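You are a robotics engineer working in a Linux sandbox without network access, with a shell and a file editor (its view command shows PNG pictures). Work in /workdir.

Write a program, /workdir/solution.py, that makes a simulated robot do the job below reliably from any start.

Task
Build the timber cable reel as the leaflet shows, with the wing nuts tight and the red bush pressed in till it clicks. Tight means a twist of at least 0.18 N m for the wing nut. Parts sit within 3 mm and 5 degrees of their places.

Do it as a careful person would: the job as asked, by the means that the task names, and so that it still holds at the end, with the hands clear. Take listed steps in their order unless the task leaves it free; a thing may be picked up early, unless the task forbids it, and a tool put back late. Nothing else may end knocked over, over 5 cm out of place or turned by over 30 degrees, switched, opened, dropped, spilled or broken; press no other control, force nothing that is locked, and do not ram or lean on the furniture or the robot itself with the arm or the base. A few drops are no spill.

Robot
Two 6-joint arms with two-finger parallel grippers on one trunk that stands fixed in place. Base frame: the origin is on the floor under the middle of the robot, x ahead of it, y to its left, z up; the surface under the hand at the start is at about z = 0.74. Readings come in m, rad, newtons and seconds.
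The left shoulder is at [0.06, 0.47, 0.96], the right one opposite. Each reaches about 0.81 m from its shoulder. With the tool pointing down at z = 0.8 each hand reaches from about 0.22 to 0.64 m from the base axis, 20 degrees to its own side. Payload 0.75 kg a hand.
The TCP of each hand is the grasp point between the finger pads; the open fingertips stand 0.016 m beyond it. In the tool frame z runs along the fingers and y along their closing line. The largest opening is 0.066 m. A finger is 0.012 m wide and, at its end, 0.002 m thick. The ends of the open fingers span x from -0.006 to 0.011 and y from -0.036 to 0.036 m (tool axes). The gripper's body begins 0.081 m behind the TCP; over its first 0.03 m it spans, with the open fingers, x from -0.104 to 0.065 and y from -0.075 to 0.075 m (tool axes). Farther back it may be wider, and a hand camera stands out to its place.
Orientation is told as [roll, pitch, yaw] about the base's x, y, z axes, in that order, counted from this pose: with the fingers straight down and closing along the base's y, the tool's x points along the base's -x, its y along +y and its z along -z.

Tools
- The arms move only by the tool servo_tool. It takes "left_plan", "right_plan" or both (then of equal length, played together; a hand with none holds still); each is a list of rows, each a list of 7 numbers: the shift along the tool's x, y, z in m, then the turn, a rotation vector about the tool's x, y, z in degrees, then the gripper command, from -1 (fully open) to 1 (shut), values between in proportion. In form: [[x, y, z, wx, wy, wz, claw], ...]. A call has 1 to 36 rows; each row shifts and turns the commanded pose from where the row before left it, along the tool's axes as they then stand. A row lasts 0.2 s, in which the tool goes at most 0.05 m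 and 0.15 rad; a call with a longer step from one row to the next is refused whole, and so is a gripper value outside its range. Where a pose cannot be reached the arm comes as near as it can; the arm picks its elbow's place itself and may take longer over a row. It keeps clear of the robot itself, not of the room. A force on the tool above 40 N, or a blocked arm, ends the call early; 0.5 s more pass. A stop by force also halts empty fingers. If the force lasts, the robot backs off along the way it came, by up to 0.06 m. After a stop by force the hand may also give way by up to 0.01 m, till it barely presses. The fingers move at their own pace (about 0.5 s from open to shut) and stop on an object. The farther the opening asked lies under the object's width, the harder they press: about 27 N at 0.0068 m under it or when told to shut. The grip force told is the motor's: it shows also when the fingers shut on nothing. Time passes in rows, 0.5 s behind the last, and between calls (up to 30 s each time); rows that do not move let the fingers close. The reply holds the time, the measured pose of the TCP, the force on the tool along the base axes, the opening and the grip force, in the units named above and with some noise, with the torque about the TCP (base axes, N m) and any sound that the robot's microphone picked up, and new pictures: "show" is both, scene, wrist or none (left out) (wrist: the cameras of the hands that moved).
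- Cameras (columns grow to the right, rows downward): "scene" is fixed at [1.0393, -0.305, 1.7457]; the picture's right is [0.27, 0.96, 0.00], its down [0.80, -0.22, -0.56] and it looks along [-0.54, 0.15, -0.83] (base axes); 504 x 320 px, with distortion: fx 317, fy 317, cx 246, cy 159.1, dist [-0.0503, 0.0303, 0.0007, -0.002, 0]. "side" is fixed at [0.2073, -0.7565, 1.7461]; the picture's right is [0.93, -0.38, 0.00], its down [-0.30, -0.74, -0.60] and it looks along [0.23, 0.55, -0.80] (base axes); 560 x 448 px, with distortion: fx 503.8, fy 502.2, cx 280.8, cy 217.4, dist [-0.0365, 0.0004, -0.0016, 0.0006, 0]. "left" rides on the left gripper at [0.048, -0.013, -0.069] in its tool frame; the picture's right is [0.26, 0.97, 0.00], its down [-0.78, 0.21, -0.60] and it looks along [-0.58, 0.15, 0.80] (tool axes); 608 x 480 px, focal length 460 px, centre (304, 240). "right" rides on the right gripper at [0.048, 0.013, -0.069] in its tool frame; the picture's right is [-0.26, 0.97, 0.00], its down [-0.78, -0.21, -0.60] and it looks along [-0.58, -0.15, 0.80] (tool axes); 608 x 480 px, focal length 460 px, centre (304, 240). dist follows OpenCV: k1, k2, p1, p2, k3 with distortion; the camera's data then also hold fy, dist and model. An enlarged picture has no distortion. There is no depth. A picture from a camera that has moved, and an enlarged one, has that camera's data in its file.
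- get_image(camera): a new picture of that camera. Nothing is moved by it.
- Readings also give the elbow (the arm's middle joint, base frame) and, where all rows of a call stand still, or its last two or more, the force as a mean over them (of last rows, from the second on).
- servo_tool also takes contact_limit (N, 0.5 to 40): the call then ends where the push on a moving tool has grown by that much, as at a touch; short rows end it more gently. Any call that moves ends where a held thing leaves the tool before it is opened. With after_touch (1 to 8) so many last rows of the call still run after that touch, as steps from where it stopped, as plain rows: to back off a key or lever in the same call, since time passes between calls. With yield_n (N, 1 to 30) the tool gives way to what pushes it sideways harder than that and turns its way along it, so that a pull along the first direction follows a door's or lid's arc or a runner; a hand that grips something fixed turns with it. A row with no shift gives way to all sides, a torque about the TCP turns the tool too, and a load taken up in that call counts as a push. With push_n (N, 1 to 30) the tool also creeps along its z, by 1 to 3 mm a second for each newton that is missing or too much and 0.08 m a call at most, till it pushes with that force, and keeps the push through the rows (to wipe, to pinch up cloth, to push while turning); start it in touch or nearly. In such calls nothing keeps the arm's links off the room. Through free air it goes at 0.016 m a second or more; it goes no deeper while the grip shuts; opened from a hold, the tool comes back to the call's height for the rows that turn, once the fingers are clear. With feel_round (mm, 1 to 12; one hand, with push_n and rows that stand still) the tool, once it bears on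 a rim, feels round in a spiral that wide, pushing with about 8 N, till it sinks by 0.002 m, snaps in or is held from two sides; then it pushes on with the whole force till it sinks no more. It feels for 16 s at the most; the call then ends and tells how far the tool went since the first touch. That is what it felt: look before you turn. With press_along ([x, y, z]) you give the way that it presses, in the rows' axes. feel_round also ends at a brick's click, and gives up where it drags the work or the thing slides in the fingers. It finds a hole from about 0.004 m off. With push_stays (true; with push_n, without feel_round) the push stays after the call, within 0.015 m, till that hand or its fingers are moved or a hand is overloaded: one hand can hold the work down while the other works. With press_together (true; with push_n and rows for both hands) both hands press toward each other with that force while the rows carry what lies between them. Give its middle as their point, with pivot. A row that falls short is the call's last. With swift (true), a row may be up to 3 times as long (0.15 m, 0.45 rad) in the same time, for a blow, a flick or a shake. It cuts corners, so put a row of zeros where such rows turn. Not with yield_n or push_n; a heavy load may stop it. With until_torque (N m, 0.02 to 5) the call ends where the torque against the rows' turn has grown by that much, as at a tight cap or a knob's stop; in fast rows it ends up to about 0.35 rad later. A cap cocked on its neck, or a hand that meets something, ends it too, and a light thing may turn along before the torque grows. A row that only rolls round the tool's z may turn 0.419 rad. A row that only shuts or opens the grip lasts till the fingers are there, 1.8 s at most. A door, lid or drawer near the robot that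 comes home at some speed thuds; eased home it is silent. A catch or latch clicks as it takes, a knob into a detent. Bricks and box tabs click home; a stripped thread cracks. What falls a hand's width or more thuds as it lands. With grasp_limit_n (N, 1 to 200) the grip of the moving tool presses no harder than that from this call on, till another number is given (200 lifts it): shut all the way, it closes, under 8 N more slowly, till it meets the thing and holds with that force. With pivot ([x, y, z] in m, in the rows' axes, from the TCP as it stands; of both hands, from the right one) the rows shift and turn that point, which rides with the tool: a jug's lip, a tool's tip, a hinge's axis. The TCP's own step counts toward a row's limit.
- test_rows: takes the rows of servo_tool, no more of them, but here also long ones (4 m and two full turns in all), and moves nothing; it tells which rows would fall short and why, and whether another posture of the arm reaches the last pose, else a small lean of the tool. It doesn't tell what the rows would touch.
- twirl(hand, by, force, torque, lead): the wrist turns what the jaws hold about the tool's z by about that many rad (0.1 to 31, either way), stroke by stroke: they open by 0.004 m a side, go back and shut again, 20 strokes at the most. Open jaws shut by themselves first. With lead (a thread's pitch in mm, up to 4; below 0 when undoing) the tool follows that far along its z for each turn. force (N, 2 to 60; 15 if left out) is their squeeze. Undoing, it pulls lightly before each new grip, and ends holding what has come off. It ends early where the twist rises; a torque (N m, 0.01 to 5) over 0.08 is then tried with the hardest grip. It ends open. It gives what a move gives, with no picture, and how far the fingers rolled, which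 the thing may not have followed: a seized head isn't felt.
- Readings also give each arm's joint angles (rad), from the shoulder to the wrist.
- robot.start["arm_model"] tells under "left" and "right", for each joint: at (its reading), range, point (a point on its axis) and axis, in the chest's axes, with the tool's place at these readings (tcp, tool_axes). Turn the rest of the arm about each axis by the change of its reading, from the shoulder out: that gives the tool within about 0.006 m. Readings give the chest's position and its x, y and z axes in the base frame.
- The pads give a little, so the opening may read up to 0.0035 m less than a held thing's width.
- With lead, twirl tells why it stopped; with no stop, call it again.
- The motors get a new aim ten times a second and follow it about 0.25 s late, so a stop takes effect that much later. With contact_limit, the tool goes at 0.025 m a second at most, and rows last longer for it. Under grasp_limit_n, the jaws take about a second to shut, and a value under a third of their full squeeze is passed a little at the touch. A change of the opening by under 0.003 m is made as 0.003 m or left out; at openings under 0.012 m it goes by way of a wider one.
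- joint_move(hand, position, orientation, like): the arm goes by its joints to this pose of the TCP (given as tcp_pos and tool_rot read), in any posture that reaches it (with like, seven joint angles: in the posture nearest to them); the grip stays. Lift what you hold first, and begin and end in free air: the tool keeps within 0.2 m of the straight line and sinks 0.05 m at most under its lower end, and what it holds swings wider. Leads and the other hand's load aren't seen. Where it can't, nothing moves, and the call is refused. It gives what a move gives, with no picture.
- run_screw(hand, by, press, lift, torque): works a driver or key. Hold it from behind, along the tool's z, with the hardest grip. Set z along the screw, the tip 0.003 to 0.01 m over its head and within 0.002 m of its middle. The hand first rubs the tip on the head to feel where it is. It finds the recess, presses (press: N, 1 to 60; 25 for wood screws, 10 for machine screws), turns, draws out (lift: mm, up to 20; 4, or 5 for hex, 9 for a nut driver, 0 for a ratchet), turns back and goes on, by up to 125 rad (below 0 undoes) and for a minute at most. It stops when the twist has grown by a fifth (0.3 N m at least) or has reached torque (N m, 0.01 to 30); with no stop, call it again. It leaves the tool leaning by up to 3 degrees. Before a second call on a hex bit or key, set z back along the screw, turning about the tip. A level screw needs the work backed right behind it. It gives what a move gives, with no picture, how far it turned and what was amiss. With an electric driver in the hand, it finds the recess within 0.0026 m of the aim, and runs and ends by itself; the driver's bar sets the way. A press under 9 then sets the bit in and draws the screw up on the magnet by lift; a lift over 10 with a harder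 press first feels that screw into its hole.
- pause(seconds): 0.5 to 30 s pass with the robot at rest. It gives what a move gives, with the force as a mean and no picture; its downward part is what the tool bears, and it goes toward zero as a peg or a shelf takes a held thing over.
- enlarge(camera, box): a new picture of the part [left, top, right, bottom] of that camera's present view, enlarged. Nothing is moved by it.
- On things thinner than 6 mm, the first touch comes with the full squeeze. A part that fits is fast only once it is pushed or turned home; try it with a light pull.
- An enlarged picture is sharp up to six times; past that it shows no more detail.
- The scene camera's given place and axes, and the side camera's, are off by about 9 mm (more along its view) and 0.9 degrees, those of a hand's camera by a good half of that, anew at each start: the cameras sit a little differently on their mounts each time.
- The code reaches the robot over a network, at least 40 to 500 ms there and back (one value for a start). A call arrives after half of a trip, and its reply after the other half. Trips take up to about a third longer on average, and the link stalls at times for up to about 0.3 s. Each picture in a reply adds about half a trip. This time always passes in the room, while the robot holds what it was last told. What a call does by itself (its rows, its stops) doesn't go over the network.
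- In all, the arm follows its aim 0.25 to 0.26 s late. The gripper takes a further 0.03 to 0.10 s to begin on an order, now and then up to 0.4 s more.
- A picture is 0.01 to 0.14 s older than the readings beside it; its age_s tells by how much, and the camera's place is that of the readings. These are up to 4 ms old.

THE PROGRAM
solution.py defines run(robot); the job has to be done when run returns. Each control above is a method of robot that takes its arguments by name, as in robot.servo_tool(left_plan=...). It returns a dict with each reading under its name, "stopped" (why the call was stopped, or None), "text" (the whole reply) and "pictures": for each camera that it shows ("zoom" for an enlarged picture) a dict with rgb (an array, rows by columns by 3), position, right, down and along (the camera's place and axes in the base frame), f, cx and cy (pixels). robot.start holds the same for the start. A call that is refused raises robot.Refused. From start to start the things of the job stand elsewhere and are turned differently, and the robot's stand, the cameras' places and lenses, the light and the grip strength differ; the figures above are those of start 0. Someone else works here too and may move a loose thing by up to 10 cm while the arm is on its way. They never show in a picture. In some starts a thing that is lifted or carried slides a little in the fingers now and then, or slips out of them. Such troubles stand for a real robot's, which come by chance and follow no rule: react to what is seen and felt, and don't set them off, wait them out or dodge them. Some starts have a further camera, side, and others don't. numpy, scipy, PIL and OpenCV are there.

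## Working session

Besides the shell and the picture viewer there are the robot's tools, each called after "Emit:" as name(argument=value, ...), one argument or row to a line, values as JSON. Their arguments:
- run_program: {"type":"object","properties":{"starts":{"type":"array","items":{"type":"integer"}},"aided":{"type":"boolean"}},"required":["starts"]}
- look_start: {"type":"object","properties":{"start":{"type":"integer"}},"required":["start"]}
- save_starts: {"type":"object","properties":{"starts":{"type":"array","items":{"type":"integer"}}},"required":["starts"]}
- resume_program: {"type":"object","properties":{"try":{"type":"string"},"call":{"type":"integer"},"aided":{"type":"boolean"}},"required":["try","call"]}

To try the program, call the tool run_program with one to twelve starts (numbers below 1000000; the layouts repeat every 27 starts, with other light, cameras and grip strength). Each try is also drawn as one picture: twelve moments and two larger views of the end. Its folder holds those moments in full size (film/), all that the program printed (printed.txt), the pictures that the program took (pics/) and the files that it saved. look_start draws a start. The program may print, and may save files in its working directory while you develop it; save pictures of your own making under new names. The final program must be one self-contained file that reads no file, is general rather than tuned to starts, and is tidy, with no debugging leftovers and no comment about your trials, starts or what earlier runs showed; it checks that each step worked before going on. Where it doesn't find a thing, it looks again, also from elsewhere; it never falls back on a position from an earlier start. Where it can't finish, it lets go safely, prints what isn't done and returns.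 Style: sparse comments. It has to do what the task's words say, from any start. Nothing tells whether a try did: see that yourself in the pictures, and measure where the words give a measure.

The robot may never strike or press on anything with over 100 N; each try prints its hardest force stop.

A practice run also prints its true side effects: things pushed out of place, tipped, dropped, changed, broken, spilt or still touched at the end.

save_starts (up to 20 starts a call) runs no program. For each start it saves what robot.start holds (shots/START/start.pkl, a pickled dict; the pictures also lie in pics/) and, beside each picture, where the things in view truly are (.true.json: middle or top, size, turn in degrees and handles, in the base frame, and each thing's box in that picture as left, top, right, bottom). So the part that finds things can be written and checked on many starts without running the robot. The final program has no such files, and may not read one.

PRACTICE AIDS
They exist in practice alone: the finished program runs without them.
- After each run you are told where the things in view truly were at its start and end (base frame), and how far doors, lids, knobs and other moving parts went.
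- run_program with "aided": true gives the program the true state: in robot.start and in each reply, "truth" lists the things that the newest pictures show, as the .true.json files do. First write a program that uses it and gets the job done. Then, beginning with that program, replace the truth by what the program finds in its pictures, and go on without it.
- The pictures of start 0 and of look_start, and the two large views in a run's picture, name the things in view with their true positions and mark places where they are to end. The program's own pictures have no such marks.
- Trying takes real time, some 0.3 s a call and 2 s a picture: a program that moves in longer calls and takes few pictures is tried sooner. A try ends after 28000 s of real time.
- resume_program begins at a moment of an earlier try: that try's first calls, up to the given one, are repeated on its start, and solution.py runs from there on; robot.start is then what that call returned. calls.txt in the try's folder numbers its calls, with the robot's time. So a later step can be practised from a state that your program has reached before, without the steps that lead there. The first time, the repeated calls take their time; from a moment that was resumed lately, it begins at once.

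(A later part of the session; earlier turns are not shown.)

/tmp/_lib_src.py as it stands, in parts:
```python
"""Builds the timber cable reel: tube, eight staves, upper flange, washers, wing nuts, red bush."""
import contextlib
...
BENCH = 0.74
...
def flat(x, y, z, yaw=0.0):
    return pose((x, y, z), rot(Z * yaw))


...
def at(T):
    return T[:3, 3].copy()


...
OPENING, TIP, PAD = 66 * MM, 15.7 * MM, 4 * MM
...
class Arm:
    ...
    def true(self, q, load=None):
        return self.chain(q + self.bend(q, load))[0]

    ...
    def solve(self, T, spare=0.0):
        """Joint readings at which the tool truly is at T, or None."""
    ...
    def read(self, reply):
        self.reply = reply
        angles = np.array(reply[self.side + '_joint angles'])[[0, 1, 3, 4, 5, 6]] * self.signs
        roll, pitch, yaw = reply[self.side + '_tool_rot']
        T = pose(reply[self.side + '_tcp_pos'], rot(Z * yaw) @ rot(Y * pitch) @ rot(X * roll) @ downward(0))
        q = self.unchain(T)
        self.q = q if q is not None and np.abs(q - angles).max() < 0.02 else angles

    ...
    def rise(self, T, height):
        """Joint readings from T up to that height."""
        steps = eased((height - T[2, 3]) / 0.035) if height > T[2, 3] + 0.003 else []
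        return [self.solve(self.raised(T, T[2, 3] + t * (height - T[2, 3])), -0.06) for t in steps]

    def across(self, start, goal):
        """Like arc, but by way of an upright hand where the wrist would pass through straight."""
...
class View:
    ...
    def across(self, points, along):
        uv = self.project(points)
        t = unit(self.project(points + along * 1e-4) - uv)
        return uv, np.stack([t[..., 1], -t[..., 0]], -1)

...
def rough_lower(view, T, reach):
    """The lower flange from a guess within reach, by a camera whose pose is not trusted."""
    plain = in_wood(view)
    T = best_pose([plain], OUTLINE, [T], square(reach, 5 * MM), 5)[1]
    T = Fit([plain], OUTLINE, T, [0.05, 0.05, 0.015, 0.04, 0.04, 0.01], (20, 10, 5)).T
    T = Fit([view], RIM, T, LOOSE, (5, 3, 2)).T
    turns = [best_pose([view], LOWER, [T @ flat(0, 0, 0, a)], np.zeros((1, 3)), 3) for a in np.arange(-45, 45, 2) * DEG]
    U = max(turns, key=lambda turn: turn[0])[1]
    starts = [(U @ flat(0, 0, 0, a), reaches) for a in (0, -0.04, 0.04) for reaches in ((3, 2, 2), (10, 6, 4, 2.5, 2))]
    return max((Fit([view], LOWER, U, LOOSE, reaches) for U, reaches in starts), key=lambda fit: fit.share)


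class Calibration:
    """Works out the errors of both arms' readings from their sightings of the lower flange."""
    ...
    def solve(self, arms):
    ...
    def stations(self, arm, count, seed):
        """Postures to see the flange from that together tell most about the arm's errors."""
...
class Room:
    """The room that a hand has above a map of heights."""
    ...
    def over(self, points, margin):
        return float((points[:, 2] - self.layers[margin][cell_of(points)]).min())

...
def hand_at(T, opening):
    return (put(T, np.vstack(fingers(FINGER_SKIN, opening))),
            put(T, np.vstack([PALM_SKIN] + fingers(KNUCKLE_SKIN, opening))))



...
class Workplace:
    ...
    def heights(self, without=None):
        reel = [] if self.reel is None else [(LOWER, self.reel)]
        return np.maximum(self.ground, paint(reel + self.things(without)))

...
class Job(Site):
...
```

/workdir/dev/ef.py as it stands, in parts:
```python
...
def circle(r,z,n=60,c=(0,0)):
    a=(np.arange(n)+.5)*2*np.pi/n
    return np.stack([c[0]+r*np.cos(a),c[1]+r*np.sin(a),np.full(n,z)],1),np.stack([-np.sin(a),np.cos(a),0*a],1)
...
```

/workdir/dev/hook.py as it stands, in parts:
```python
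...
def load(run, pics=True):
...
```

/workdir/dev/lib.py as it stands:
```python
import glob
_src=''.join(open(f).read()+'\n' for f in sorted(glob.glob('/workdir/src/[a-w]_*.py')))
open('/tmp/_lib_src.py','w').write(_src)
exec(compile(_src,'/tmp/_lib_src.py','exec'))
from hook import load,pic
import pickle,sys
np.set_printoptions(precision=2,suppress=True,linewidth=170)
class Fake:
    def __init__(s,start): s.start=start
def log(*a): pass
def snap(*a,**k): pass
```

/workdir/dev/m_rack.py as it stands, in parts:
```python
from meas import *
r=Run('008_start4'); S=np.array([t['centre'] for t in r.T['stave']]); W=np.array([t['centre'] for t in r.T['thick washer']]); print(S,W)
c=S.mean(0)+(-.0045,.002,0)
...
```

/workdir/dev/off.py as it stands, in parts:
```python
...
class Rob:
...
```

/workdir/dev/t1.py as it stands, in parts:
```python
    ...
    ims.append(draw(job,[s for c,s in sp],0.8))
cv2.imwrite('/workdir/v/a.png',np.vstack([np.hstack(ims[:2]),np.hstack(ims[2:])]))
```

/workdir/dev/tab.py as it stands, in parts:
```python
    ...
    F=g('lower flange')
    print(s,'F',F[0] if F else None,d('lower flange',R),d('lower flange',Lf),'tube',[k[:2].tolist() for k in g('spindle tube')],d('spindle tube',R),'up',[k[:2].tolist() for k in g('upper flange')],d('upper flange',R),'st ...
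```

```bash
cd /workdir; f(){ echo "=== $1 $2-$3"; awk -v a=$2 -v b=$3 '$1>=a && $1<=b' runs/023_start$1/dbg.txt | grep -vE "supported|False$" | cut -c1-130; }; f 10 608 655;  f 2 612 627; cd dev; python3 - <<'EOF'
from lib import *
L=load('023_start10')
for n,name,k,r in L:
    if 611<=n<=619 or 640<=n<=648: print(n,r['stopped'],r['right_contact_force'],r['right_tcp_pos'],len(k.get('right_plan',[])), r['text'][:0])
EOF
```

```text
=== 10 608-655
608 1122   settle 1 [ 0.1  1.4  1.5 -3.  -2.4 -1.5] -1.5
610 1124   touch 3.0 [-0.4 -0.8  2.5 -5.2  0.6 -7.3]
612 1127 === step 11 cpu 74 pics 120
612 1127 fetch washer 0.01
612 1127 pick right washer [241.6 -20.9 740. ] tilt 0 q [ 1.2  0.8  1.4 -0.   0.9  0.2]
614 1137   see washer 0.86 78 [-1.8  0.1 -1.6 -0.9  0.8  0. ]
616 1139   settle 1 [0.3 0.7 2.1 8.9 1.2 2.7] -2.1
618 1141   touch 3.0 [-0.2 -0.5  7.5 -6.1 -0.7 -2.9]
618 1141 TROUBLE Trouble('the fingers do not get round the washer')
620 1144 === step 11 cpu 74 pics 121
620 1144 fetch washer 0.0
620 1144 pick right washer [239.4 -21.1 740. ] tilt 0 q [ 1.2  0.8  1.5 -0.   0.9 -0.3]
621 1146   see washer 0.8 78 [ 0.3  0.1 -1.7 -1.9  0.9  0. ]
622 1148   settle 0 [-0.7 -0.6 -0.8 -8.2  3.4  6.6] 0.8
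624 1150   touch 3.0 [ 0.5  0.1  9.7  6.2 -3.2 -6.6]
624 1150 TROUBLE Trouble('the fingers do not get round the washer')
626 1153 === step 11 cpu 75 pics 122
626 1153 fetch washer inf
626 1153 shift washer [('right', inf), ('left', np.float64(1.47))]
626 1153 pick left washer [269.4 165.9 756. ] tilt 0 q [-1.   0.5  2.   0.   0.7  0.1]
628 1163   see washer 0.95 78 [ 0.6  2.8 -0.   0.3  1.4 -0. ]
632 1168   settle 3 [-0.5  0.6  1.   3.3  0.8 -2.2] -1.0
635 1170   settle 2 [ 0.8 -0.2  1.2  1.  -3.6 -1.4] -1.2
636 1172   grip 21.3 33.3 [-0.7  0.2 -1.2 -1.   3.6  1.4]
637 1173 set left [222.  12. 740.] q [-1.2  0.8  1.4  0.   0.9 -0.7]
638 1176   held [0.96, 0.96, 0.92, 0.97, 0.71] 55 [-0.9  0.1 -0.8  0.1  0.   0. ]
639 1177   settle 0 [ 0.5  0.2 -2.7 -4.7  0.7  1.5] 2.7
641 1179   touch 3.0 [-0.3 -0.7  9.7  3.   0.4 -1.6]
643 1182 === step 11 cpu 77 pics 124
643 1182 fetch washer 0.2
643 1182 pick right washer [221.7  11.4 740. ] tilt 0 q [ 1.2  0.8  1.3 -0.   1.  -0.2]
645 1191 TROUBLE Trouble('the right arm was stopped on its way')
647 1194 === step 11 cpu 77 pics 125
647 1194 fetch washer 0.23
647 1194 pick right washer [221.7  11.4 740. ] tilt 0 q [ 1.3  0.8  1.3 -0.   1.  -0.8]
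648 1196 TROUBLE Trouble('the right arm was stopped on its way')
650 1200 === step 11 cpu 77 pics 126
650 1200 fetch washer 0.02
650 1200 pick right washer [239.7 -21.4 740. ] tilt 0 q [ 1.2  0.8  1.5 -0.   0.9 -0.8]
651 1201   see washer 0.82 78 [-0.   0.8 -1.9 -0.6 -0.8 -0. ]
652 1203   settle 0 [ 0.3 -0.  -0.6  0.6 -0.8  3.1] 0.6
654 1205   touch 3.0 [-0.5 -0.3  9.4 -1.4  2.6 -3.2]
654 1205 TROUBLE Trouble('the fingers do not get round the washer')
=== 2 612-627
614 1082   reel 0.86 241 [-0.1 -0.2 -0.5  0.9  1.9 -3.8]
614 1082   see washer 0.74 70 [-0.3 -0.8 -1.4  0.1  1.   0. ]
614 1082   sits washer [-0.5 -0.8 -0.3  0.1  1.   0. ]
614 1082 === step 14 cpu 68 pics 121
614 1082 fetch wing nut inf
614 1082 shift wing nut [('right', np.float64(1.51)), ('right', np.float64(2.47)), ('left', np.float64(2.76)), ('left', np.float64
614 1082 pick right wing nut [341.5  65.9 756. ] tilt 45 q [ 1.4  1.1  1.  -0.9  1.2  1.7]
615 1087   see wing nut 0.84 151 [ 1.5  3.2  2.8  0.7 -5.7 -6. ]
619 1092   settle 3 [-2.   1.1 -1.5  6.2  3.6  9.8] 1.5
622 1094   touch 7.0 [-2.   0.   0.2 -7.5 -7.5 -1.1]
623 1096   grip 31.4 32.6 [-2.   0.   0.2 -7.5 -7.5 -1.1]
624 1098 set right [ 330. -174.  854.] q [0.4 0.3 2.1 1.  1.  0.9]
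625 1101   HEARD  thud
625 1101   width 0.0
625 1101 TROUBLE Lost('the wing nut was lost from sight')
611 None [2.3, -0.3, -0.2] [0.2562, -0.5072, 1.03] 0 
612 None [2.0, -0.9, -0.2] [0.2562, -0.5072, 1.03] 0 
613 None [0.7, -0.1, -0.2] [0.2561, -0.5072, 1.03] 0 
614 None [1.5, 1.6, 2.9] [0.2485, -0.0182, 0.7932] 21 
615 None [-0.2, 2.5, 2.9] [0.2455, -0.0214, 0.763] 3 
616 None [-0.4, 1.1, 2.3] [0.2463, -0.0193, 0.7615] 1 
617 None [0.6, -0.3, 3.0] [0.2464, -0.0191, 0.7613] 2 
618 None [-0.1, 0.4, 3.0] [0.2463, -0.0192, 0.7611] 1 
619 None [-0.1, -2.1, 2.6] [0.2465, -0.0196, 0.7606] 3 
640 None [2.9, -0.4, -0.3] [0.2594, -0.5055, 1.0292] 0 
641 None [2.3, 0.1, -0.1] [0.2594, -0.5055, 1.0292] 0 
642 None [2.6, -0.6, 0.6] [0.2593, -0.5055, 1.0292] 0 
643 None [2.8, 0.1, 0.9] [0.2593, -0.5055, 1.0292] 0 
644 None [1.3, -1.3, 0.4] [0.2591, -0.5055, 1.0291] 0 
645 None [0.3, 1.4, 2.7] [0.2279, 0.0094, 0.7978] 22 
646 None [0.7, 1.0, 3.2] [0.228, 0.0094, 0.7969] 3 
647 None [0.3, 0.1, -5.2] [0.2277, 0.0077, 0.8334] 4 
648 None [0.7, 2.0, 3.9] [0.2259, 0.014, 0.8081] 6 
```

```bash
cd /workdir/dev; python3 - <<'EOF'
from lib import *
L=load('023_start10')
for n,name,k,r in L:
    if n in (617,618,641,645): print(n,repr(r['text'][:60]), '...', [l for l in r['text'].split('\n') if not l.startswith(('left','right','chest'))])
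import re,collections
C=collections.Counter()
for s in (1,2,5,9,10,12,14):
    for n,name,k,r in load('023_start%d'%s):
        for l in r['text'].split('\n'):
            if not l.startswith(('left_','right_','chest','clock')):
                key=re.sub(r'-?[\d.]+','#',l)[:150]
                C[key]+=1
                if 'reach' in l or 'clear' in l or 'stop' in l.lower():
                    side='right' if 'right_plan' in k else 'left'
                    if C[key]<30 and 'torque' not in l: print(s,n,side,r[side+'_tcp_pos'],np.round(r[side+'_tool_rot'],2),l[:110])
for k,v in C.most_common(30): print(v,k)
EOF
```

```text
617 'clock: 1140.3\nleft_tcp_pos: [0.2666, 0.5032, 1.0266]\nleft_to' ... ['clock: 1140.3']
618 'clock: 1141.2\nleft_tcp_pos: [0.2665, 0.5033, 1.0266]\nleft_to' ... ['clock: 1141.2']
641 'clock: 1178.9\nleft_tcp_pos: [0.2258, 0.0028, 0.7617]\nleft_to' ... ['clock: 1178.9']
645 'clock: 1191.2\nleft_tcp_pos: [0.2646, 0.5043, 1.0261]\nleft_to' ... ['clock: 1191.2']
1 155 right [0.3406, -0.1957, 0.8484] [ 0.07  0.26 -0.32] stops so far: 1, the hardest at 40 N
1 155 right [0.3406, -0.1957, 0.8484] [ 0.07  0.26 -0.32] stopped in row 1 (right hand): the force on the tool passed its limit at 40 N (the readings are from after the
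1 156 right [0.3382, -0.1879, 0.845] [ 0.09  0.27 -0.31] stops so far: 1, the hardest at 40 N
1 157 right [0.3391, -0.1882, 0.8418] [ 0.1   0.26 -0.3 ] stops so far: 1, the hardest at 40 N
1 158 right [0.3391, -0.1877, 0.8417] [ 0.1   0.26 -0.3 ] stops so far: 1, the hardest at 40 N
1 159 right [0.3478, -0.1904, 0.8875] [ 0.11  0.26 -0.29] stops so far: 1, the hardest at 40 N
1 160 right [0.3493, -0.1915, 0.8891] [ 0.11  0.26 -0.29] stops so far: 1, the hardest at 40 N
1 161 right [0.2705, -0.4892, 1.033] [ 0.04 -0.11  0.3 ] stops so far: 1, the hardest at 40 N
1 162 left [0.4514, 0.1096, 0.8775] [0.02 0.28 0.01] stops so far: 1, the hardest at 40 N
1 163 left [0.4435, 0.1068, 0.8528] [ 0.    0.26 -0.  ] stops so far: 1, the hardest at 40 N
1 164 left [0.4407, 0.1088, 0.8534] [ 0.01  0.27 -0.  ] stops so far: 1, the hardest at 40 N
1 165 left [0.443, 0.109, 0.854] [0.   0.27 0.  ] stops so far: 1, the hardest at 40 N
1 166 left [0.4409, 0.108, 0.8419] [-0.01  0.26  0.  ] stops so far: 1, the hardest at 40 N
1 167 left [0.4411, 0.1074, 0.8435] [-0.01  0.26  0.  ] stops so far: 1, the hardest at 40 N
1 168 left [0.4406, 0.1087, 0.8439] [-0.    0.26 -0.  ] stops so far: 1, the hardest at 40 N
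1 169 left [0.4401, 0.1091, 0.8443] [ 0.    0.26 -0.  ] stops so far: 1, the hardest at 40 N
1 170 left [0.4377, 0.1095, 0.8736] [ 0.01  0.27 -0.  ] stops so far: 1, the hardest at 40 N
1 171 left [0.245, -0.0227, 0.8926] [0.03 0.22 2.9 ] stops so far: 1, the hardest at 40 N
1 172 left [0.2249, -0.0293, 0.868] [-0.01  0.26  2.63] stops so far: 1, the hardest at 40 N
1 173 left [0.2236, -0.0286, 0.8428] [-0.01  0.25  2.64] stops so far: 1, the hardest at 40 N
1 174 left [0.2249, -0.0292, 0.8427] [-0.    0.25  2.64] stops so far: 1, the hardest at 40 N
1 175 left [0.2262, -0.0293, 0.8398] [0.   0.26 2.64] stops so far: 1, the hardest at 40 N
1 176 left [0.226, -0.0286, 0.8371] [-0.    0.25  2.63] stops so far: 1, the hardest at 40 N
1 177 left [0.2256, -0.0288, 0.837] [-0.01  0.26  2.63] stops so far: 1, the hardest at 40 N
1 178 left [0.2254, -0.0283, 0.8334] [-0.01  0.25  2.63] stops so far: 1, the hardest at 40 N
1 179 left [0.2154, -0.0208, 0.8787] [-0.01  0.25  2.63] stops so far: 1, the hardest at 40 N
1 180 left [0.2575, 0.5005, 1.0228] [-0.04 -0.01 -0.28] stops so far: 1, the hardest at 40 N
1 181 right [0.2313, -0.029, 0.8808] [-0.06 -0.29  2.61] stops so far: 1, the hardest at 40 N
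1 182 right [0.2256, -0.0229, 0.8478] [-0.06 -0.3   2.59] stops so far: 1, the hardest at 40 N
1 183 right [0.2248, -0.0212, 0.8499] [-0.07 -0.3   2.6 ] stops so far: 1, the hardest at 40 N
2 594 left [0.2572, -0.0735, 0.756] [-0.01  0.01  0.2 ] stopped in row 2 (left hand): the force on the tool passed its limit at 40 N (the readings are from after the 
2 625 right [0.3655, -0.0829, 0.9027] [ 0.1  -0.11 -0.5 ] stopped in row 12 (right hand): the held thing left the tool; the commanded pose is now the measured one
9 131 left [0.4904, 0.1551, 0.872] [-0.03  0.25  0.02] stopped in row 4 (left hand): the held thing left the tool; the commanded pose is now the measured one
10 309 right [0.5044, -0.3823, 0.8637] [-0.04  0.28  0.18] stopped in row 4 (right hand): the held thing left the tool; the commanded pose is now the measured one
10 354 right [0.2625, -0.0368, 0.8677] [-0.02  0.24 -0.57] stopped in row 4 (right hand): the held thing left the tool; the commanded pose is now the measured one
10 572 right [0.2805, 0.0455, 0.9029] [-0.04 -0.01  0.97] stopped in row 5 (right hand): the held thing left the tool; the commanded pose is now the measured one
10 615 right [0.2455, -0.0214, 0.763] [-0.04  0.02  0.99] right hand out of reach, approached as far as the arm can: row 3 (row 3: the arm would meet the robot's body; 
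10 617 right [0.2464, -0.0191, 0.7613] [-0.03  0.01  0.98] right hand out of reach, approached as far as the arm can: row 1 (row 1: the arm would meet the robot's body; 
10 618 right [0.2463, -0.0192, 0.7611] [-0.03  0.01  0.98] right hand out of reach, approached as far as the arm can: row 1 (row 1: the arm would meet the robot's body; 
10 623 right [0.2454, -0.0181, 0.7636] [-0.02  0.01  1.5 ] right hand out of reach, approached as far as the arm can: row 1 (row 1: the arm would meet the robot's body; 
10 624 right [0.2453, -0.0183, 0.7633] [-0.02  0.01  1.5 ] right hand out of reach, approached as far as the arm can: row 1 (row 1: the arm would meet the robot's body; 
10 639 left [0.2256, 0.0032, 0.7617] [ 0.   -0.02 -0.56] left hand out of reach, approached as far as the arm can: row 3 (row 3: the arm would meet the robot's body; s
10 640 left [0.2257, 0.003, 0.7617] [ 0.   -0.02 -0.56] left hand out of reach, approached as far as the arm can: row 1 (row 1: the arm would meet the robot's body; s
10 641 left [0.2258, 0.0028, 0.7617] [ 0.   -0.02 -0.56] left hand out of reach, approached as far as the arm can: row 1 (row 1: the arm would meet the robot's body; s
10 645 right [0.2279, 0.0094, 0.7978] [-0.04  0.03  1.5 ] right hand out of reach, approached as far as the arm can: row 21 (row 21: the arm would meet the robot's body
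10 648 right [0.2259, 0.014, 0.8081] [-0.02  0.03  1.96] right hand out of reach, approached as far as the arm can: row 5 (row 5: the arm would meet the robot's body; 
10 653 right [0.2424, -0.0187, 0.7631] [-0.01  0.02  2.03] right hand out of reach, approached as far as the arm can: row 1 (row 1: the arm would meet the robot's body; 
10 654 right [0.2424, -0.0189, 0.7629] [-0.01  0.02  2.03] right hand out of reach, approached as far as the arm can: row 1 (row 1: the arm would meet the robot's body; 
10 658 right [0.2243, 0.0131, 0.786] [0.01 0.03 2.56] right hand out of reach, approached as far as the arm can: row 2 (row 2: the arm would meet the robot's body; 
10 659 right [0.2242, 0.013, 0.7858] [0.01 0.03 2.56] right hand out of reach, approached as far as the arm can: row 1 (row 1: the arm would meet the robot's body; 
10 660 right [0.2242, 0.013, 0.7856] [0.01 0.03 2.56] right hand out of reach, approached as far as the arm can: row 1 (row 1: the arm would meet the robot's body; 
10 661 right [0.2239, 0.0128, 0.7855] [0.01 0.03 2.56] right hand out of reach, approached as far as the arm can: row 1 (row 1: the arm would meet the robot's body; 
10 662 right [0.2238, 0.0127, 0.7854] [0.01 0.03 2.56] right hand out of reach, approached as far as the arm can: row 1 (row 1: the arm would meet the robot's body; 
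10 663 right [0.2238, 0.0126, 0.7852] [0.01 0.03 2.56] right hand out of reach, approached as far as the arm can: row 1 (row 1: the arm would meet the robot's body; 
10 718 right [0.228, 0.0142, 0.8116] [-0.04 -0.    0.98] right hand out of reach, approached as far as the arm can: row 10 (row 10: the arm would meet the robot's body
10 725 right [0.2264, 0.0098, 0.7636] [-0.02 -0.02  0.47] right hand out of reach, approached as far as the arm can: row 1 (row 1: the arm would meet the robot's body; 
10 726 right [0.2263, 0.0097, 0.7634] [-0.02 -0.02  0.47] right hand out of reach, approached as far as the arm can: row 1 (row 1: the arm would meet the robot's body; 
10 733 right [0.2266, 0.007, 0.7629] [-0.02 -0.02 -0.06] right hand out of reach, approached as far as the arm can: row 1 (row 1: the arm would meet the robot's body; 
10 734 right [0.2265, 0.0069, 0.7628] [-0.02 -0.02 -0.06] right hand out of reach, approached as far as the arm can: row 1 (row 1: the arm would meet the robot's body; 
10 774 right [0.2229, -0.0358, 0.8168] [-0.01  0.55 -2.94] right hand out of reach, approached as far as the arm can: row 29 (row 29: the arm would meet the robot's body
10 777 right [0.2059, -0.044, 0.8381] [-0.33  0.46  2.69] right hand out of reach, approached as far as the arm can: row 6 (row 6: the arm would meet the robot's body; 
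14 654 right [0.2329, -0.0713, 0.8661] [-0.03 -1.29 -0.84] right hand out of reach, approached as far as the arm can: row 2 (row 2: the arm would meet the robot's body; 
3434 right joints allow a turn about the tool's z of: [#, #]
1542 left joints allow a turn about the tool's z of: [#, #]
646 stops so far: #, the hardest at # N
23 right hand out of reach, approached as far as the arm can: row # (row #: the arm would meet the robot's body; short by # m and # rad)
16 taken
4 stopped in row # (right hand): the held thing left the tool; the commanded pose is now the measured one
4 stopped in row # (right hand): the torque grew by the amount asked; the commanded pose is now the measured one
3 left hand out of reach, approached as far as the arm can: row # (row #: the arm would meet the robot's body; short by # m and # rad)
2 heard: thud
1 stopped in row # (right hand): the force on the tool passed its limit at # N (the readings are from after the stop); the commanded pose is now the mea
1 stopped in row # (left hand): the force on the tool passed its limit at # N (the readings are from after the stop); the commanded pose is now the meas
1 stopped in row # (left hand): the held thing left the tool; the commanded pose is now the measured one
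```

```bash
cd /workdir; f(){ echo "=== $1 $2-$3"; awk -v a=$2 -v b=$3 '$1>=a && $1<=b' runs/023_start$1/dbg.txt | grep -vE "supported|False$" | cut -c1-130; }; f 1 150 160; f 2 588 597; f 14 84 98; f 14 622 654; cd dev; python3 - <<'EOF'
from lib import *
for run,lo,hi,side in (('023_start1',151,158,'right'),('023_start2',591,595,'left')):
  for n,name,k,r in load(run):
    if lo<=n<=hi: print(n,r[side+'_contact_force'],r[side+'_tcp_pos'],np.array(k[side+'_plan']).sum(0)[:3]*1e3,len(k[side+'_plan']))
EOF
```

```text
=== 1 150-160
154 328   settle 4 [ 0.1 -0.6 -0.  -1.3  0.9  7.4] 12.4
156 330   dip 4.0 -1.1
157 331   insert True [-1.3  3.1 -1.4  5.5 -1.7  3.8]
160 335   reel 0.97 161 [ 0.5  0.2 -2.1 -0.5  8.1  7.4]
160 335   see stave 0.75 152 [ 1.6 -0.6  0.5 -0.3 -4.1  8.4]
160 335   sits stave [ 1.5 -0.7  0.1 -0.3 -4.1  8.4]
160 335 === step 2 cpu 56 pics 62
160 335 fetch stave inf
160 335 shift stave [('right', np.float64(3.07)), ('left', np.float64(1.68))]
160 335 pick left stave [435.  101.2 746. ] tilt 15 q [-0.7  0.9  0.9 -0.2  1.6 -0.7]
=== 2 588-597
590 1044   settle 2 [ 0.2 -0.4  1.1  1.  -1.4  1.2] -1.1
593 1047   touch 7.0 [ 1.  -1.6 -1.5 -3.8 -0.2 -1.3]
595 1049 === step 13 cpu 67 pics 118
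595 1049 fetch washer 0.01
595 1049 pick right washer [259.  -73.6 740. ] tilt 0 q [ 1.1  0.7  1.7  0.   0.9 -0.8]
597 1059   see washer 0.82 78 [ 4.   0.8  0.8 -0.5  0.4  0. ]
=== 14 84-98
88 245   settle 6 [  0.    0.2   0.   -6.1   7.1 -21. ] 2.4
91 247   dip 8.0 4.8
91 247   insert False [ 0.4  2.5  7.8 14.  -2.2 15.3]
93 249   held [0.66, 0.97, 0.78, 0.65, 0.56] 66 [-1.8 -0.2 -1.6  1.7  0.6 -1.5]
93 249   reel 0.97 76 [ 0.3  0.3  0.2  1.2  2.8 -1.2]
95 252   settle 1 [-0.2 -0.7  0.   3.9 -4.3  3.2] 8.5
98 254   dip 8.0 4.7
98 254   insert False [  2.1   4.7   7.7   2.7   4.1 -13.2]
=== 14 622-654
623 1110   touch 7.0 [ 0.6  2.3 -0.7  5.5 -1.3  1.7]
625 1112 === step 14 cpu 78 pics 133
625 1112 fetch wing nut inf
625 1112 shift wing nut [('right', np.float64(1.9)), ('right', np.float64(4.01)), ('left', np.float64(2.27)), ('left', np.float64(
625 1112 pick right wing nut [294.7 -38.1 862. ] tilt 75 q [ 1.1  0.8  0.9 -0.1  1.6 -0.4]
627 1121   see wing nut 0.55 109 [  2.6  -0.4  -3.5  14.7 -48.6 165.9]
630 1124   settle 2 [ 1.2 -0.4 -0.5  1.7 -9.3 -5.8] 0.5
631 1125   settle 0 [-0.2  0.1  0.1 -2.8 -1.2 -2.2] -0.0
632 1126   grip 32.6 33.0 [ 0.2 -0.1 -0.   2.8  1.2  2.2]
633 1128 set right [246. -80. 854.] q [ 1.5  0.9  1.2 -0.9  1.9  2.4]
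634 1134   held [0.53, 0.9, 0.58, 0.46, 0.41] 100 [ -0.   -0.5   0.4 -29.  486.1   8.5]
634 1134 TROUBLE Trouble('the wing nut has turned in the fingers')
634 1134 set right [280.8 -45.1 862. ] q [1.1 0.4 1.6 0.  0.8 0.1]
635 1140   held [0.96, 0.96, 0.96, 0.95, 0.96] 100 [-0.1 -0.   0.3 -2.9  0.7 -1.2]
636 1141   settle 0 [ 0.5  0.6 -1.  -8.   1.1 -1.3] 1.0
638 1143   touch 3.0 [ 0.5  0.9  0.9  5.2 -3.9  2.6]
640 1146 === step 14 cpu 81 pics 136
640 1146 fetch wing nut inf
640 1146 shift wing nut [('right', np.float64(1.89)), ('right', np.float64(4.0)), ('left', np.float64(2.2)), ('left', np.float64(4
640 1146 pick right wing nut [281.3 -44.1 862. ] tilt 75 q [1.1 0.8 1.  0.  1.6 0. ]
641 1148   see wing nut 0.86 118 [  2.6  -1.    1.  172.8 306.6  -6.1]
642 1150   settle 0 [-0.3 -0.2  1.8  9.5 -1.6  1.2] -1.9
645 1152   touch 7.0 [-1.7  0.2 -0.6  1.4  9.8  0.4]
646 1153   grip 32.3 32.9 [-1.7  0.2 -0.6  1.4  9.8  0.4]
647 1155 set right [246. -80. 854.] q [ 1.5  1.   1.  -0.8  2.1  2.3]
648 1160   held [0.79, 0.66, 0.84, 0.71, 0.57] 104 [  0.7  -0.4   0.2  25.7   0.2 -11.2]
649 1161   settle 0 [-1.2  0.6 -0.1  2.6  3.7  5.4] 0.1
652 1164   touch 7.0 [ -0.1  -0.7  -1.2 -14.  -12.    8.4]
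654 1166 === step 14 cpu 82 pics 138
654 1166 fetch wing nut 0.24
654 1166 pick right wing nut [246.1 -80.8 854. ] tilt 0 q [1.1 0.4 1.7 0.  1.  0.3]
151 [0.2, -1.3, 25.8] [0.3426, -0.1874, 0.864] [ 0.    0.01 -0.03] 1
152 [2.5, 1.7, 27.9] [0.3427, -0.1873, 0.864] [-0.84 -1.74 -0.53] 1
153 [-2.7, -1.1, 25.1] [0.3426, -0.188, 0.8639] [-0.46 -1.43 -0.39] 1
154 [1.2, 1.8, 26.9] [0.3426, -0.1883, 0.8639] [-0.5  -0.48 -0.  ] 1
155 [3.2, 1.7, -2.8] [0.3406, -0.1957, 0.8484] [-1.69 -6.2  18.08] 1
156 [-4.9, -3.1, 0.5] [0.3382, -0.1879, 0.845] [ 1.64  3.73 11.19] 1
157 [0.3, 0.7, 5.3] [0.3391, -0.1882, 0.8418] [-2.93 -5.72  5.73] 3
158 [5.0, 2.4, -3.3] [0.3391, -0.1877, 0.8417] [ 3.32  7.97 -9.17] 3
591 [-5.5, 15.5, 3.0] [0.2574, -0.0746, 0.7582] [-0.94  4.82 22.2 ] 2
592 [-1.8, 4.8, 8.5] [0.2577, -0.0755, 0.7572] [0.39 3.21 8.61] 1
593 [-5.3, 12.2, 7.9] [0.2577, -0.0755, 0.7572] [-1.42  0.48  0.94] 1
594 [-2.7, 7.2, 0.6] [0.2572, -0.0735, 0.756] [  0.08  -6.26 -14.14] 3
595 [0.0, -0.2, -5.2] [0.2569, -0.0748, 0.7968] [  1.19  -6.23 -57.64] 4
```

```bash
cd /workdir/dev; cat > t2.py <<'EOF'
from lib import *
import json
ims=[]
for s in range(27):
    th=[]
    for f in glob.glob('/workdir/shots/%d/pics/*.true.json'%s):
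        d=json.load(open(f)); d=d if isinstance(d,list) else d['things']
        for t in d:
            if not any(t['name']==u['name'] and np.allclose(t['centre'],u['centre'],atol=.002) for u in th): th.append(t)
    im=np.full((190,330,3),60,np.uint8)
    px=lambda p:(int((0.62-p[1])*250),int((0.9-p[0])*250))
    for y in (.47,-.47): cv2.circle(im,px((.06,y)),int(.58*250),(120,120,120),1)
    col={'lower flange':((60,160,220),30),'upper flange':((220,100,60),30),'spindle tube':((200,200,200),3),'thick washer':((255,255,0),2),'wing nut':((255,0,255),3),'stave':((60,160,220),3)}
    for t in th:
        c,r=col.get(t['name'],((0,0,255),4)); 
        if 'leaf' in t['name']: c,r=(255,255,255),8
        cv2.circle(im,px(t['centre']),r,c,1 if r>9 else -1)
    cv2.putText(im,'%d n%d'%(s,sum(t['name']=='wing nut' for t in th)),(3,14),0,.5,(255,255,255),1); cv2.rectangle(im,(0,0),(329,189),(0,0,0))
    ims.append(im)
ims.append(ims[0]*0)
cv2.imwrite('/workdir/v/a.png',np.vstack([np.hstack(ims[i:i+4]) for i in range(0,28,4)]))
EOF
python3 t2.py
```

```text
(no output)
```

View /workdir/v/a.png

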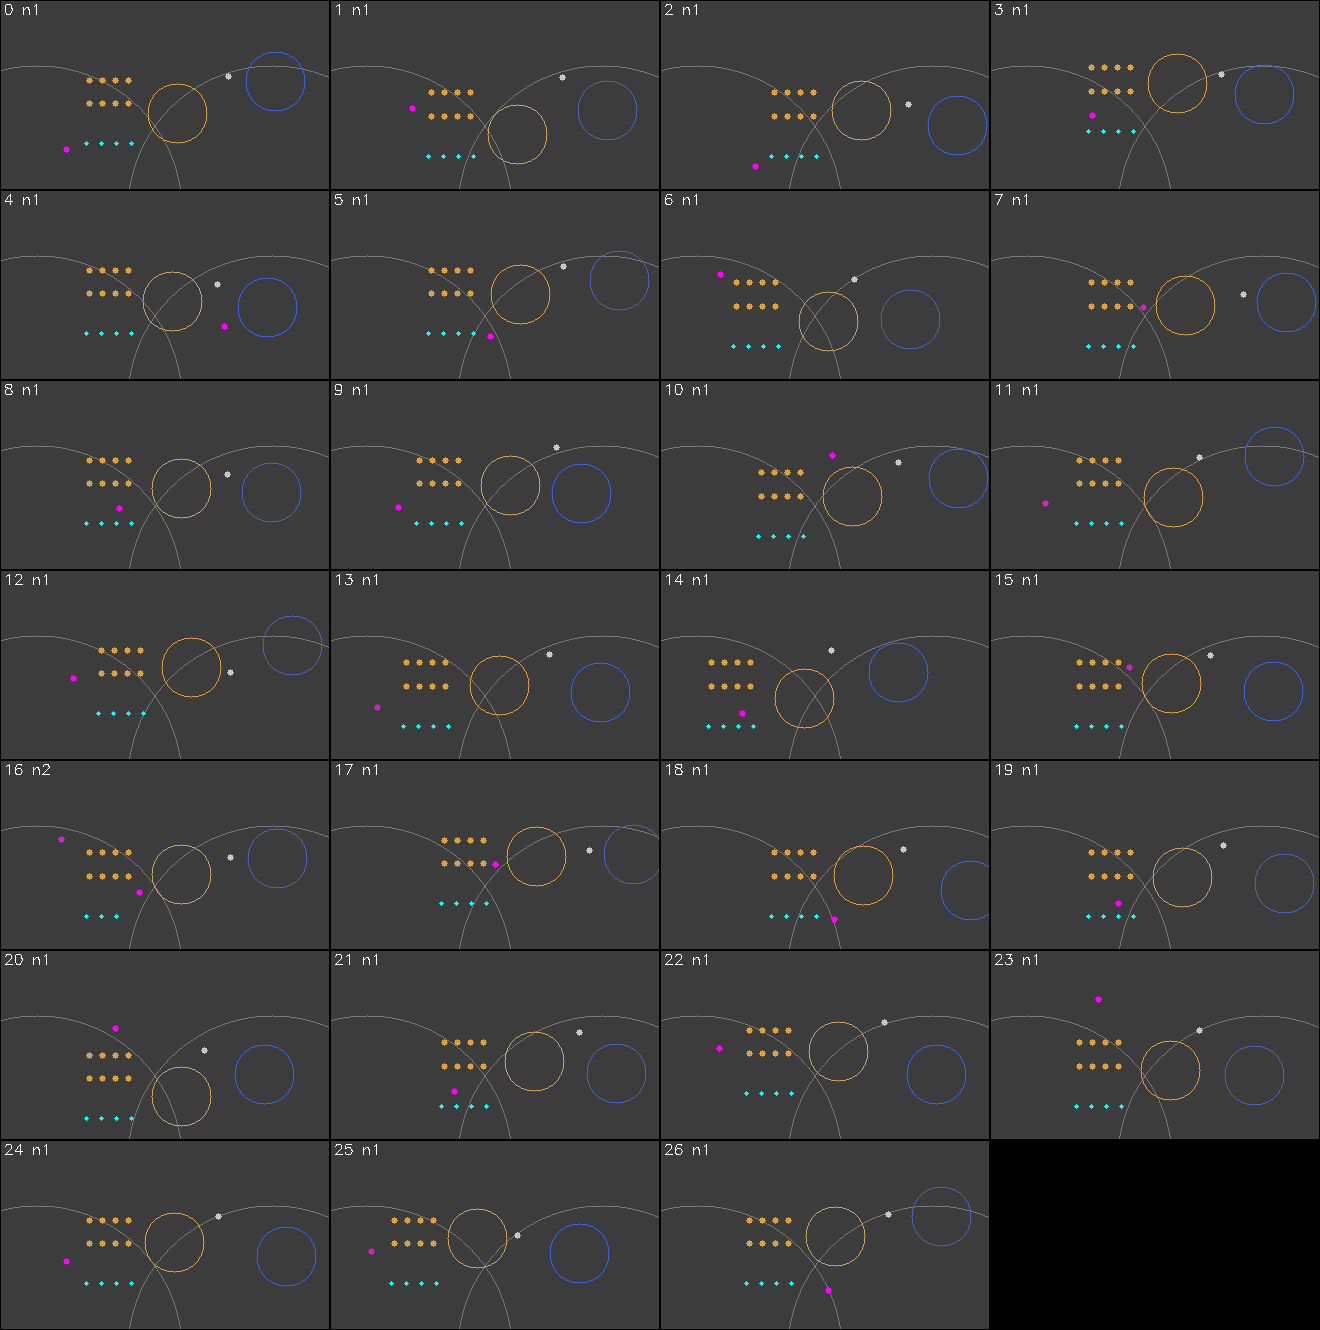

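```bash
cd /workdir/dev; cat > t3.py <<'EOF'
from off import *
import collections
def why(job,arm,q0,goal):
    arm.q=q0
    room, start, end = Room(job.heights(arm.part)), arm.tool, arm.solve(goal, -0.06)
    def clearance(q, margin):
        return room.over(np.vstack(hand_at(arm.true(q), OPENING)), margin)
    lowest = min(start[2, 3], goal[2, 3]); out=[]
    for height in lowest + np.arange(0, 0.33, 0.025):
        try:
            up, down = arm.rise(start, height), arm.rise(goal, height)
            middle = arm.across(up[-1] if up else arm.q, down[-1] if down else end)
        except Trouble as e:
            out.append('T'); break
        c=[clearance(q, 20) for q in [up[-1] if up else arm.q] + middle]
        if min(c)>0.016: return None
        k=int(np.argmin(c)); out.append((round(height,2),round(min(c),3),k,len(c),at(arm.true(([arm.q]+middle)[k])).round(2)))
    return out
r=Rob(); r.start=pickle.load(open('/workdir/shots/8/start.pkl','rb')); job=Job(r)
n=0
for x,y in ((.466,-.104),(.55,-.1),(.36,-.13),(.45,0.05),(.5,-.22)):
  cal=Calibration(job.arms,flat(x,y,BENCH))
  for arm in job.arms:
    st=cal.stations(arm,8,0)
    for a,b in itertools.permutations(st,2):
        w=why(job,arm,a,arm.true(b)); n+=1
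        if w and np.random.rand()<.2: print(arm.side,a,b,w[0],w[-2:])
print(n)
EOF
python3 t3.py | cut -c1-260 | tail -20
```

```text
560
```

```bash
cd /workdir/dev; sed -i 's/if w and np.random.rand()<.2/if w/; s/^    st=cal.stations/    arm.error=np.random.randn(16)*ERROR_SPREAD*.7; st=cal.stations/' t3.py; python3 t3.py | cut -c1-260 | tail; python3 - <<'EOF'
from lib import *
for n,name,k,r in load('023_start8')[:24]:
    print(n,name,r['right_joint angles'] if 'right_joint angles' in r else '', r.get('right_tcp_pos'))
EOF
```

```text
560
0 start [1.072, 0.387, 0.0, 1.054, 0.002, 1.716, 1.066] [0.2813, -0.0637, 1.0544]
1 servo_tool [-0.164, -0.515, 0.0, 2.164, 0.019, 1.501, -0.464] [0.2598, -0.4993, 1.027]
2 servo_tool [-0.168, -0.515, 0.0, 2.166, 0.019, 1.501, -0.466] [0.2589, -0.4999, 1.0267]
3 get_image  None
4 get_image  None
5 servo_tool [0.817, 0.347, 0.0, 1.283, -0.003, 1.539, 0.068] [0.3701, -0.1407, 1.0043]
6 servo_tool [1.1, -0.248, 0.0, 2.164, -0.372, 0.602, 2.04] [0.2719, -0.1455, 1.0091]
7 servo_tool [0.236, 0.017, 0.0, 1.871, 0.873, 0.946, 1.82] [0.4473, -0.2491, 1.0297]
8 servo_tool [-0.155, -0.522, 0.0, 2.159, 0.03, 1.515, -0.469] [0.2578, -0.4947, 1.0301]
9 get_image  None
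10 get_image  None
11 servo_tool [0.808, 0.354, 0.0, 1.286, 0.007, 1.536, 0.049] [0.3712, -0.1422, 0.9999]
12 servo_tool [0.915, -0.129, 0.0, 2.22, -0.389, 0.298, 2.538] [0.3337, -0.1512, 0.9743]
13 servo_tool [0.234, 0.021, 0.0, 1.874, 0.897, 0.946, 1.799] [0.4474, -0.2473, 1.0298]
14 servo_tool [0.173, 0.276, 0.0, 1.395, 0.824, 1.477, 1.168] [0.4708, -0.25, 1.0663]
15 servo_tool [-0.155, -0.522, 0.0, 2.159, 0.03, 1.504, -0.473] [0.2601, -0.4953, 1.0302]
16 get_image  None
17 get_image  None
18 servo_tool [0.808, 0.351, 0.0, 1.286, 0.005, 1.532, 0.045] [0.3721, -0.1421, 1.0016]
19 servo_tool [0.92, -0.129, 0.0, 2.211, -0.386, 0.311, 2.534] [0.3329, -0.1499, 0.9762]
20 servo_tool [0.236, 0.016, 0.0, 1.883, 0.902, 0.939, 1.796] [0.4461, -0.2469, 1.0295]
21 servo_tool [0.175, 0.274, 0.0, 1.382, 0.817, 1.477, 1.182] [0.4727, -0.2501, 1.0697]
22 servo_tool [0.175, 0.276, 0.0, 1.374, 0.817, 1.48, 1.182] [0.4735, -0.25, 1.0717]
23 servo_tool [0.098, 0.276, 0.0, 1.265, 0.812, 1.613, 1.208] [0.4783, -0.2837, 1.1039]
```

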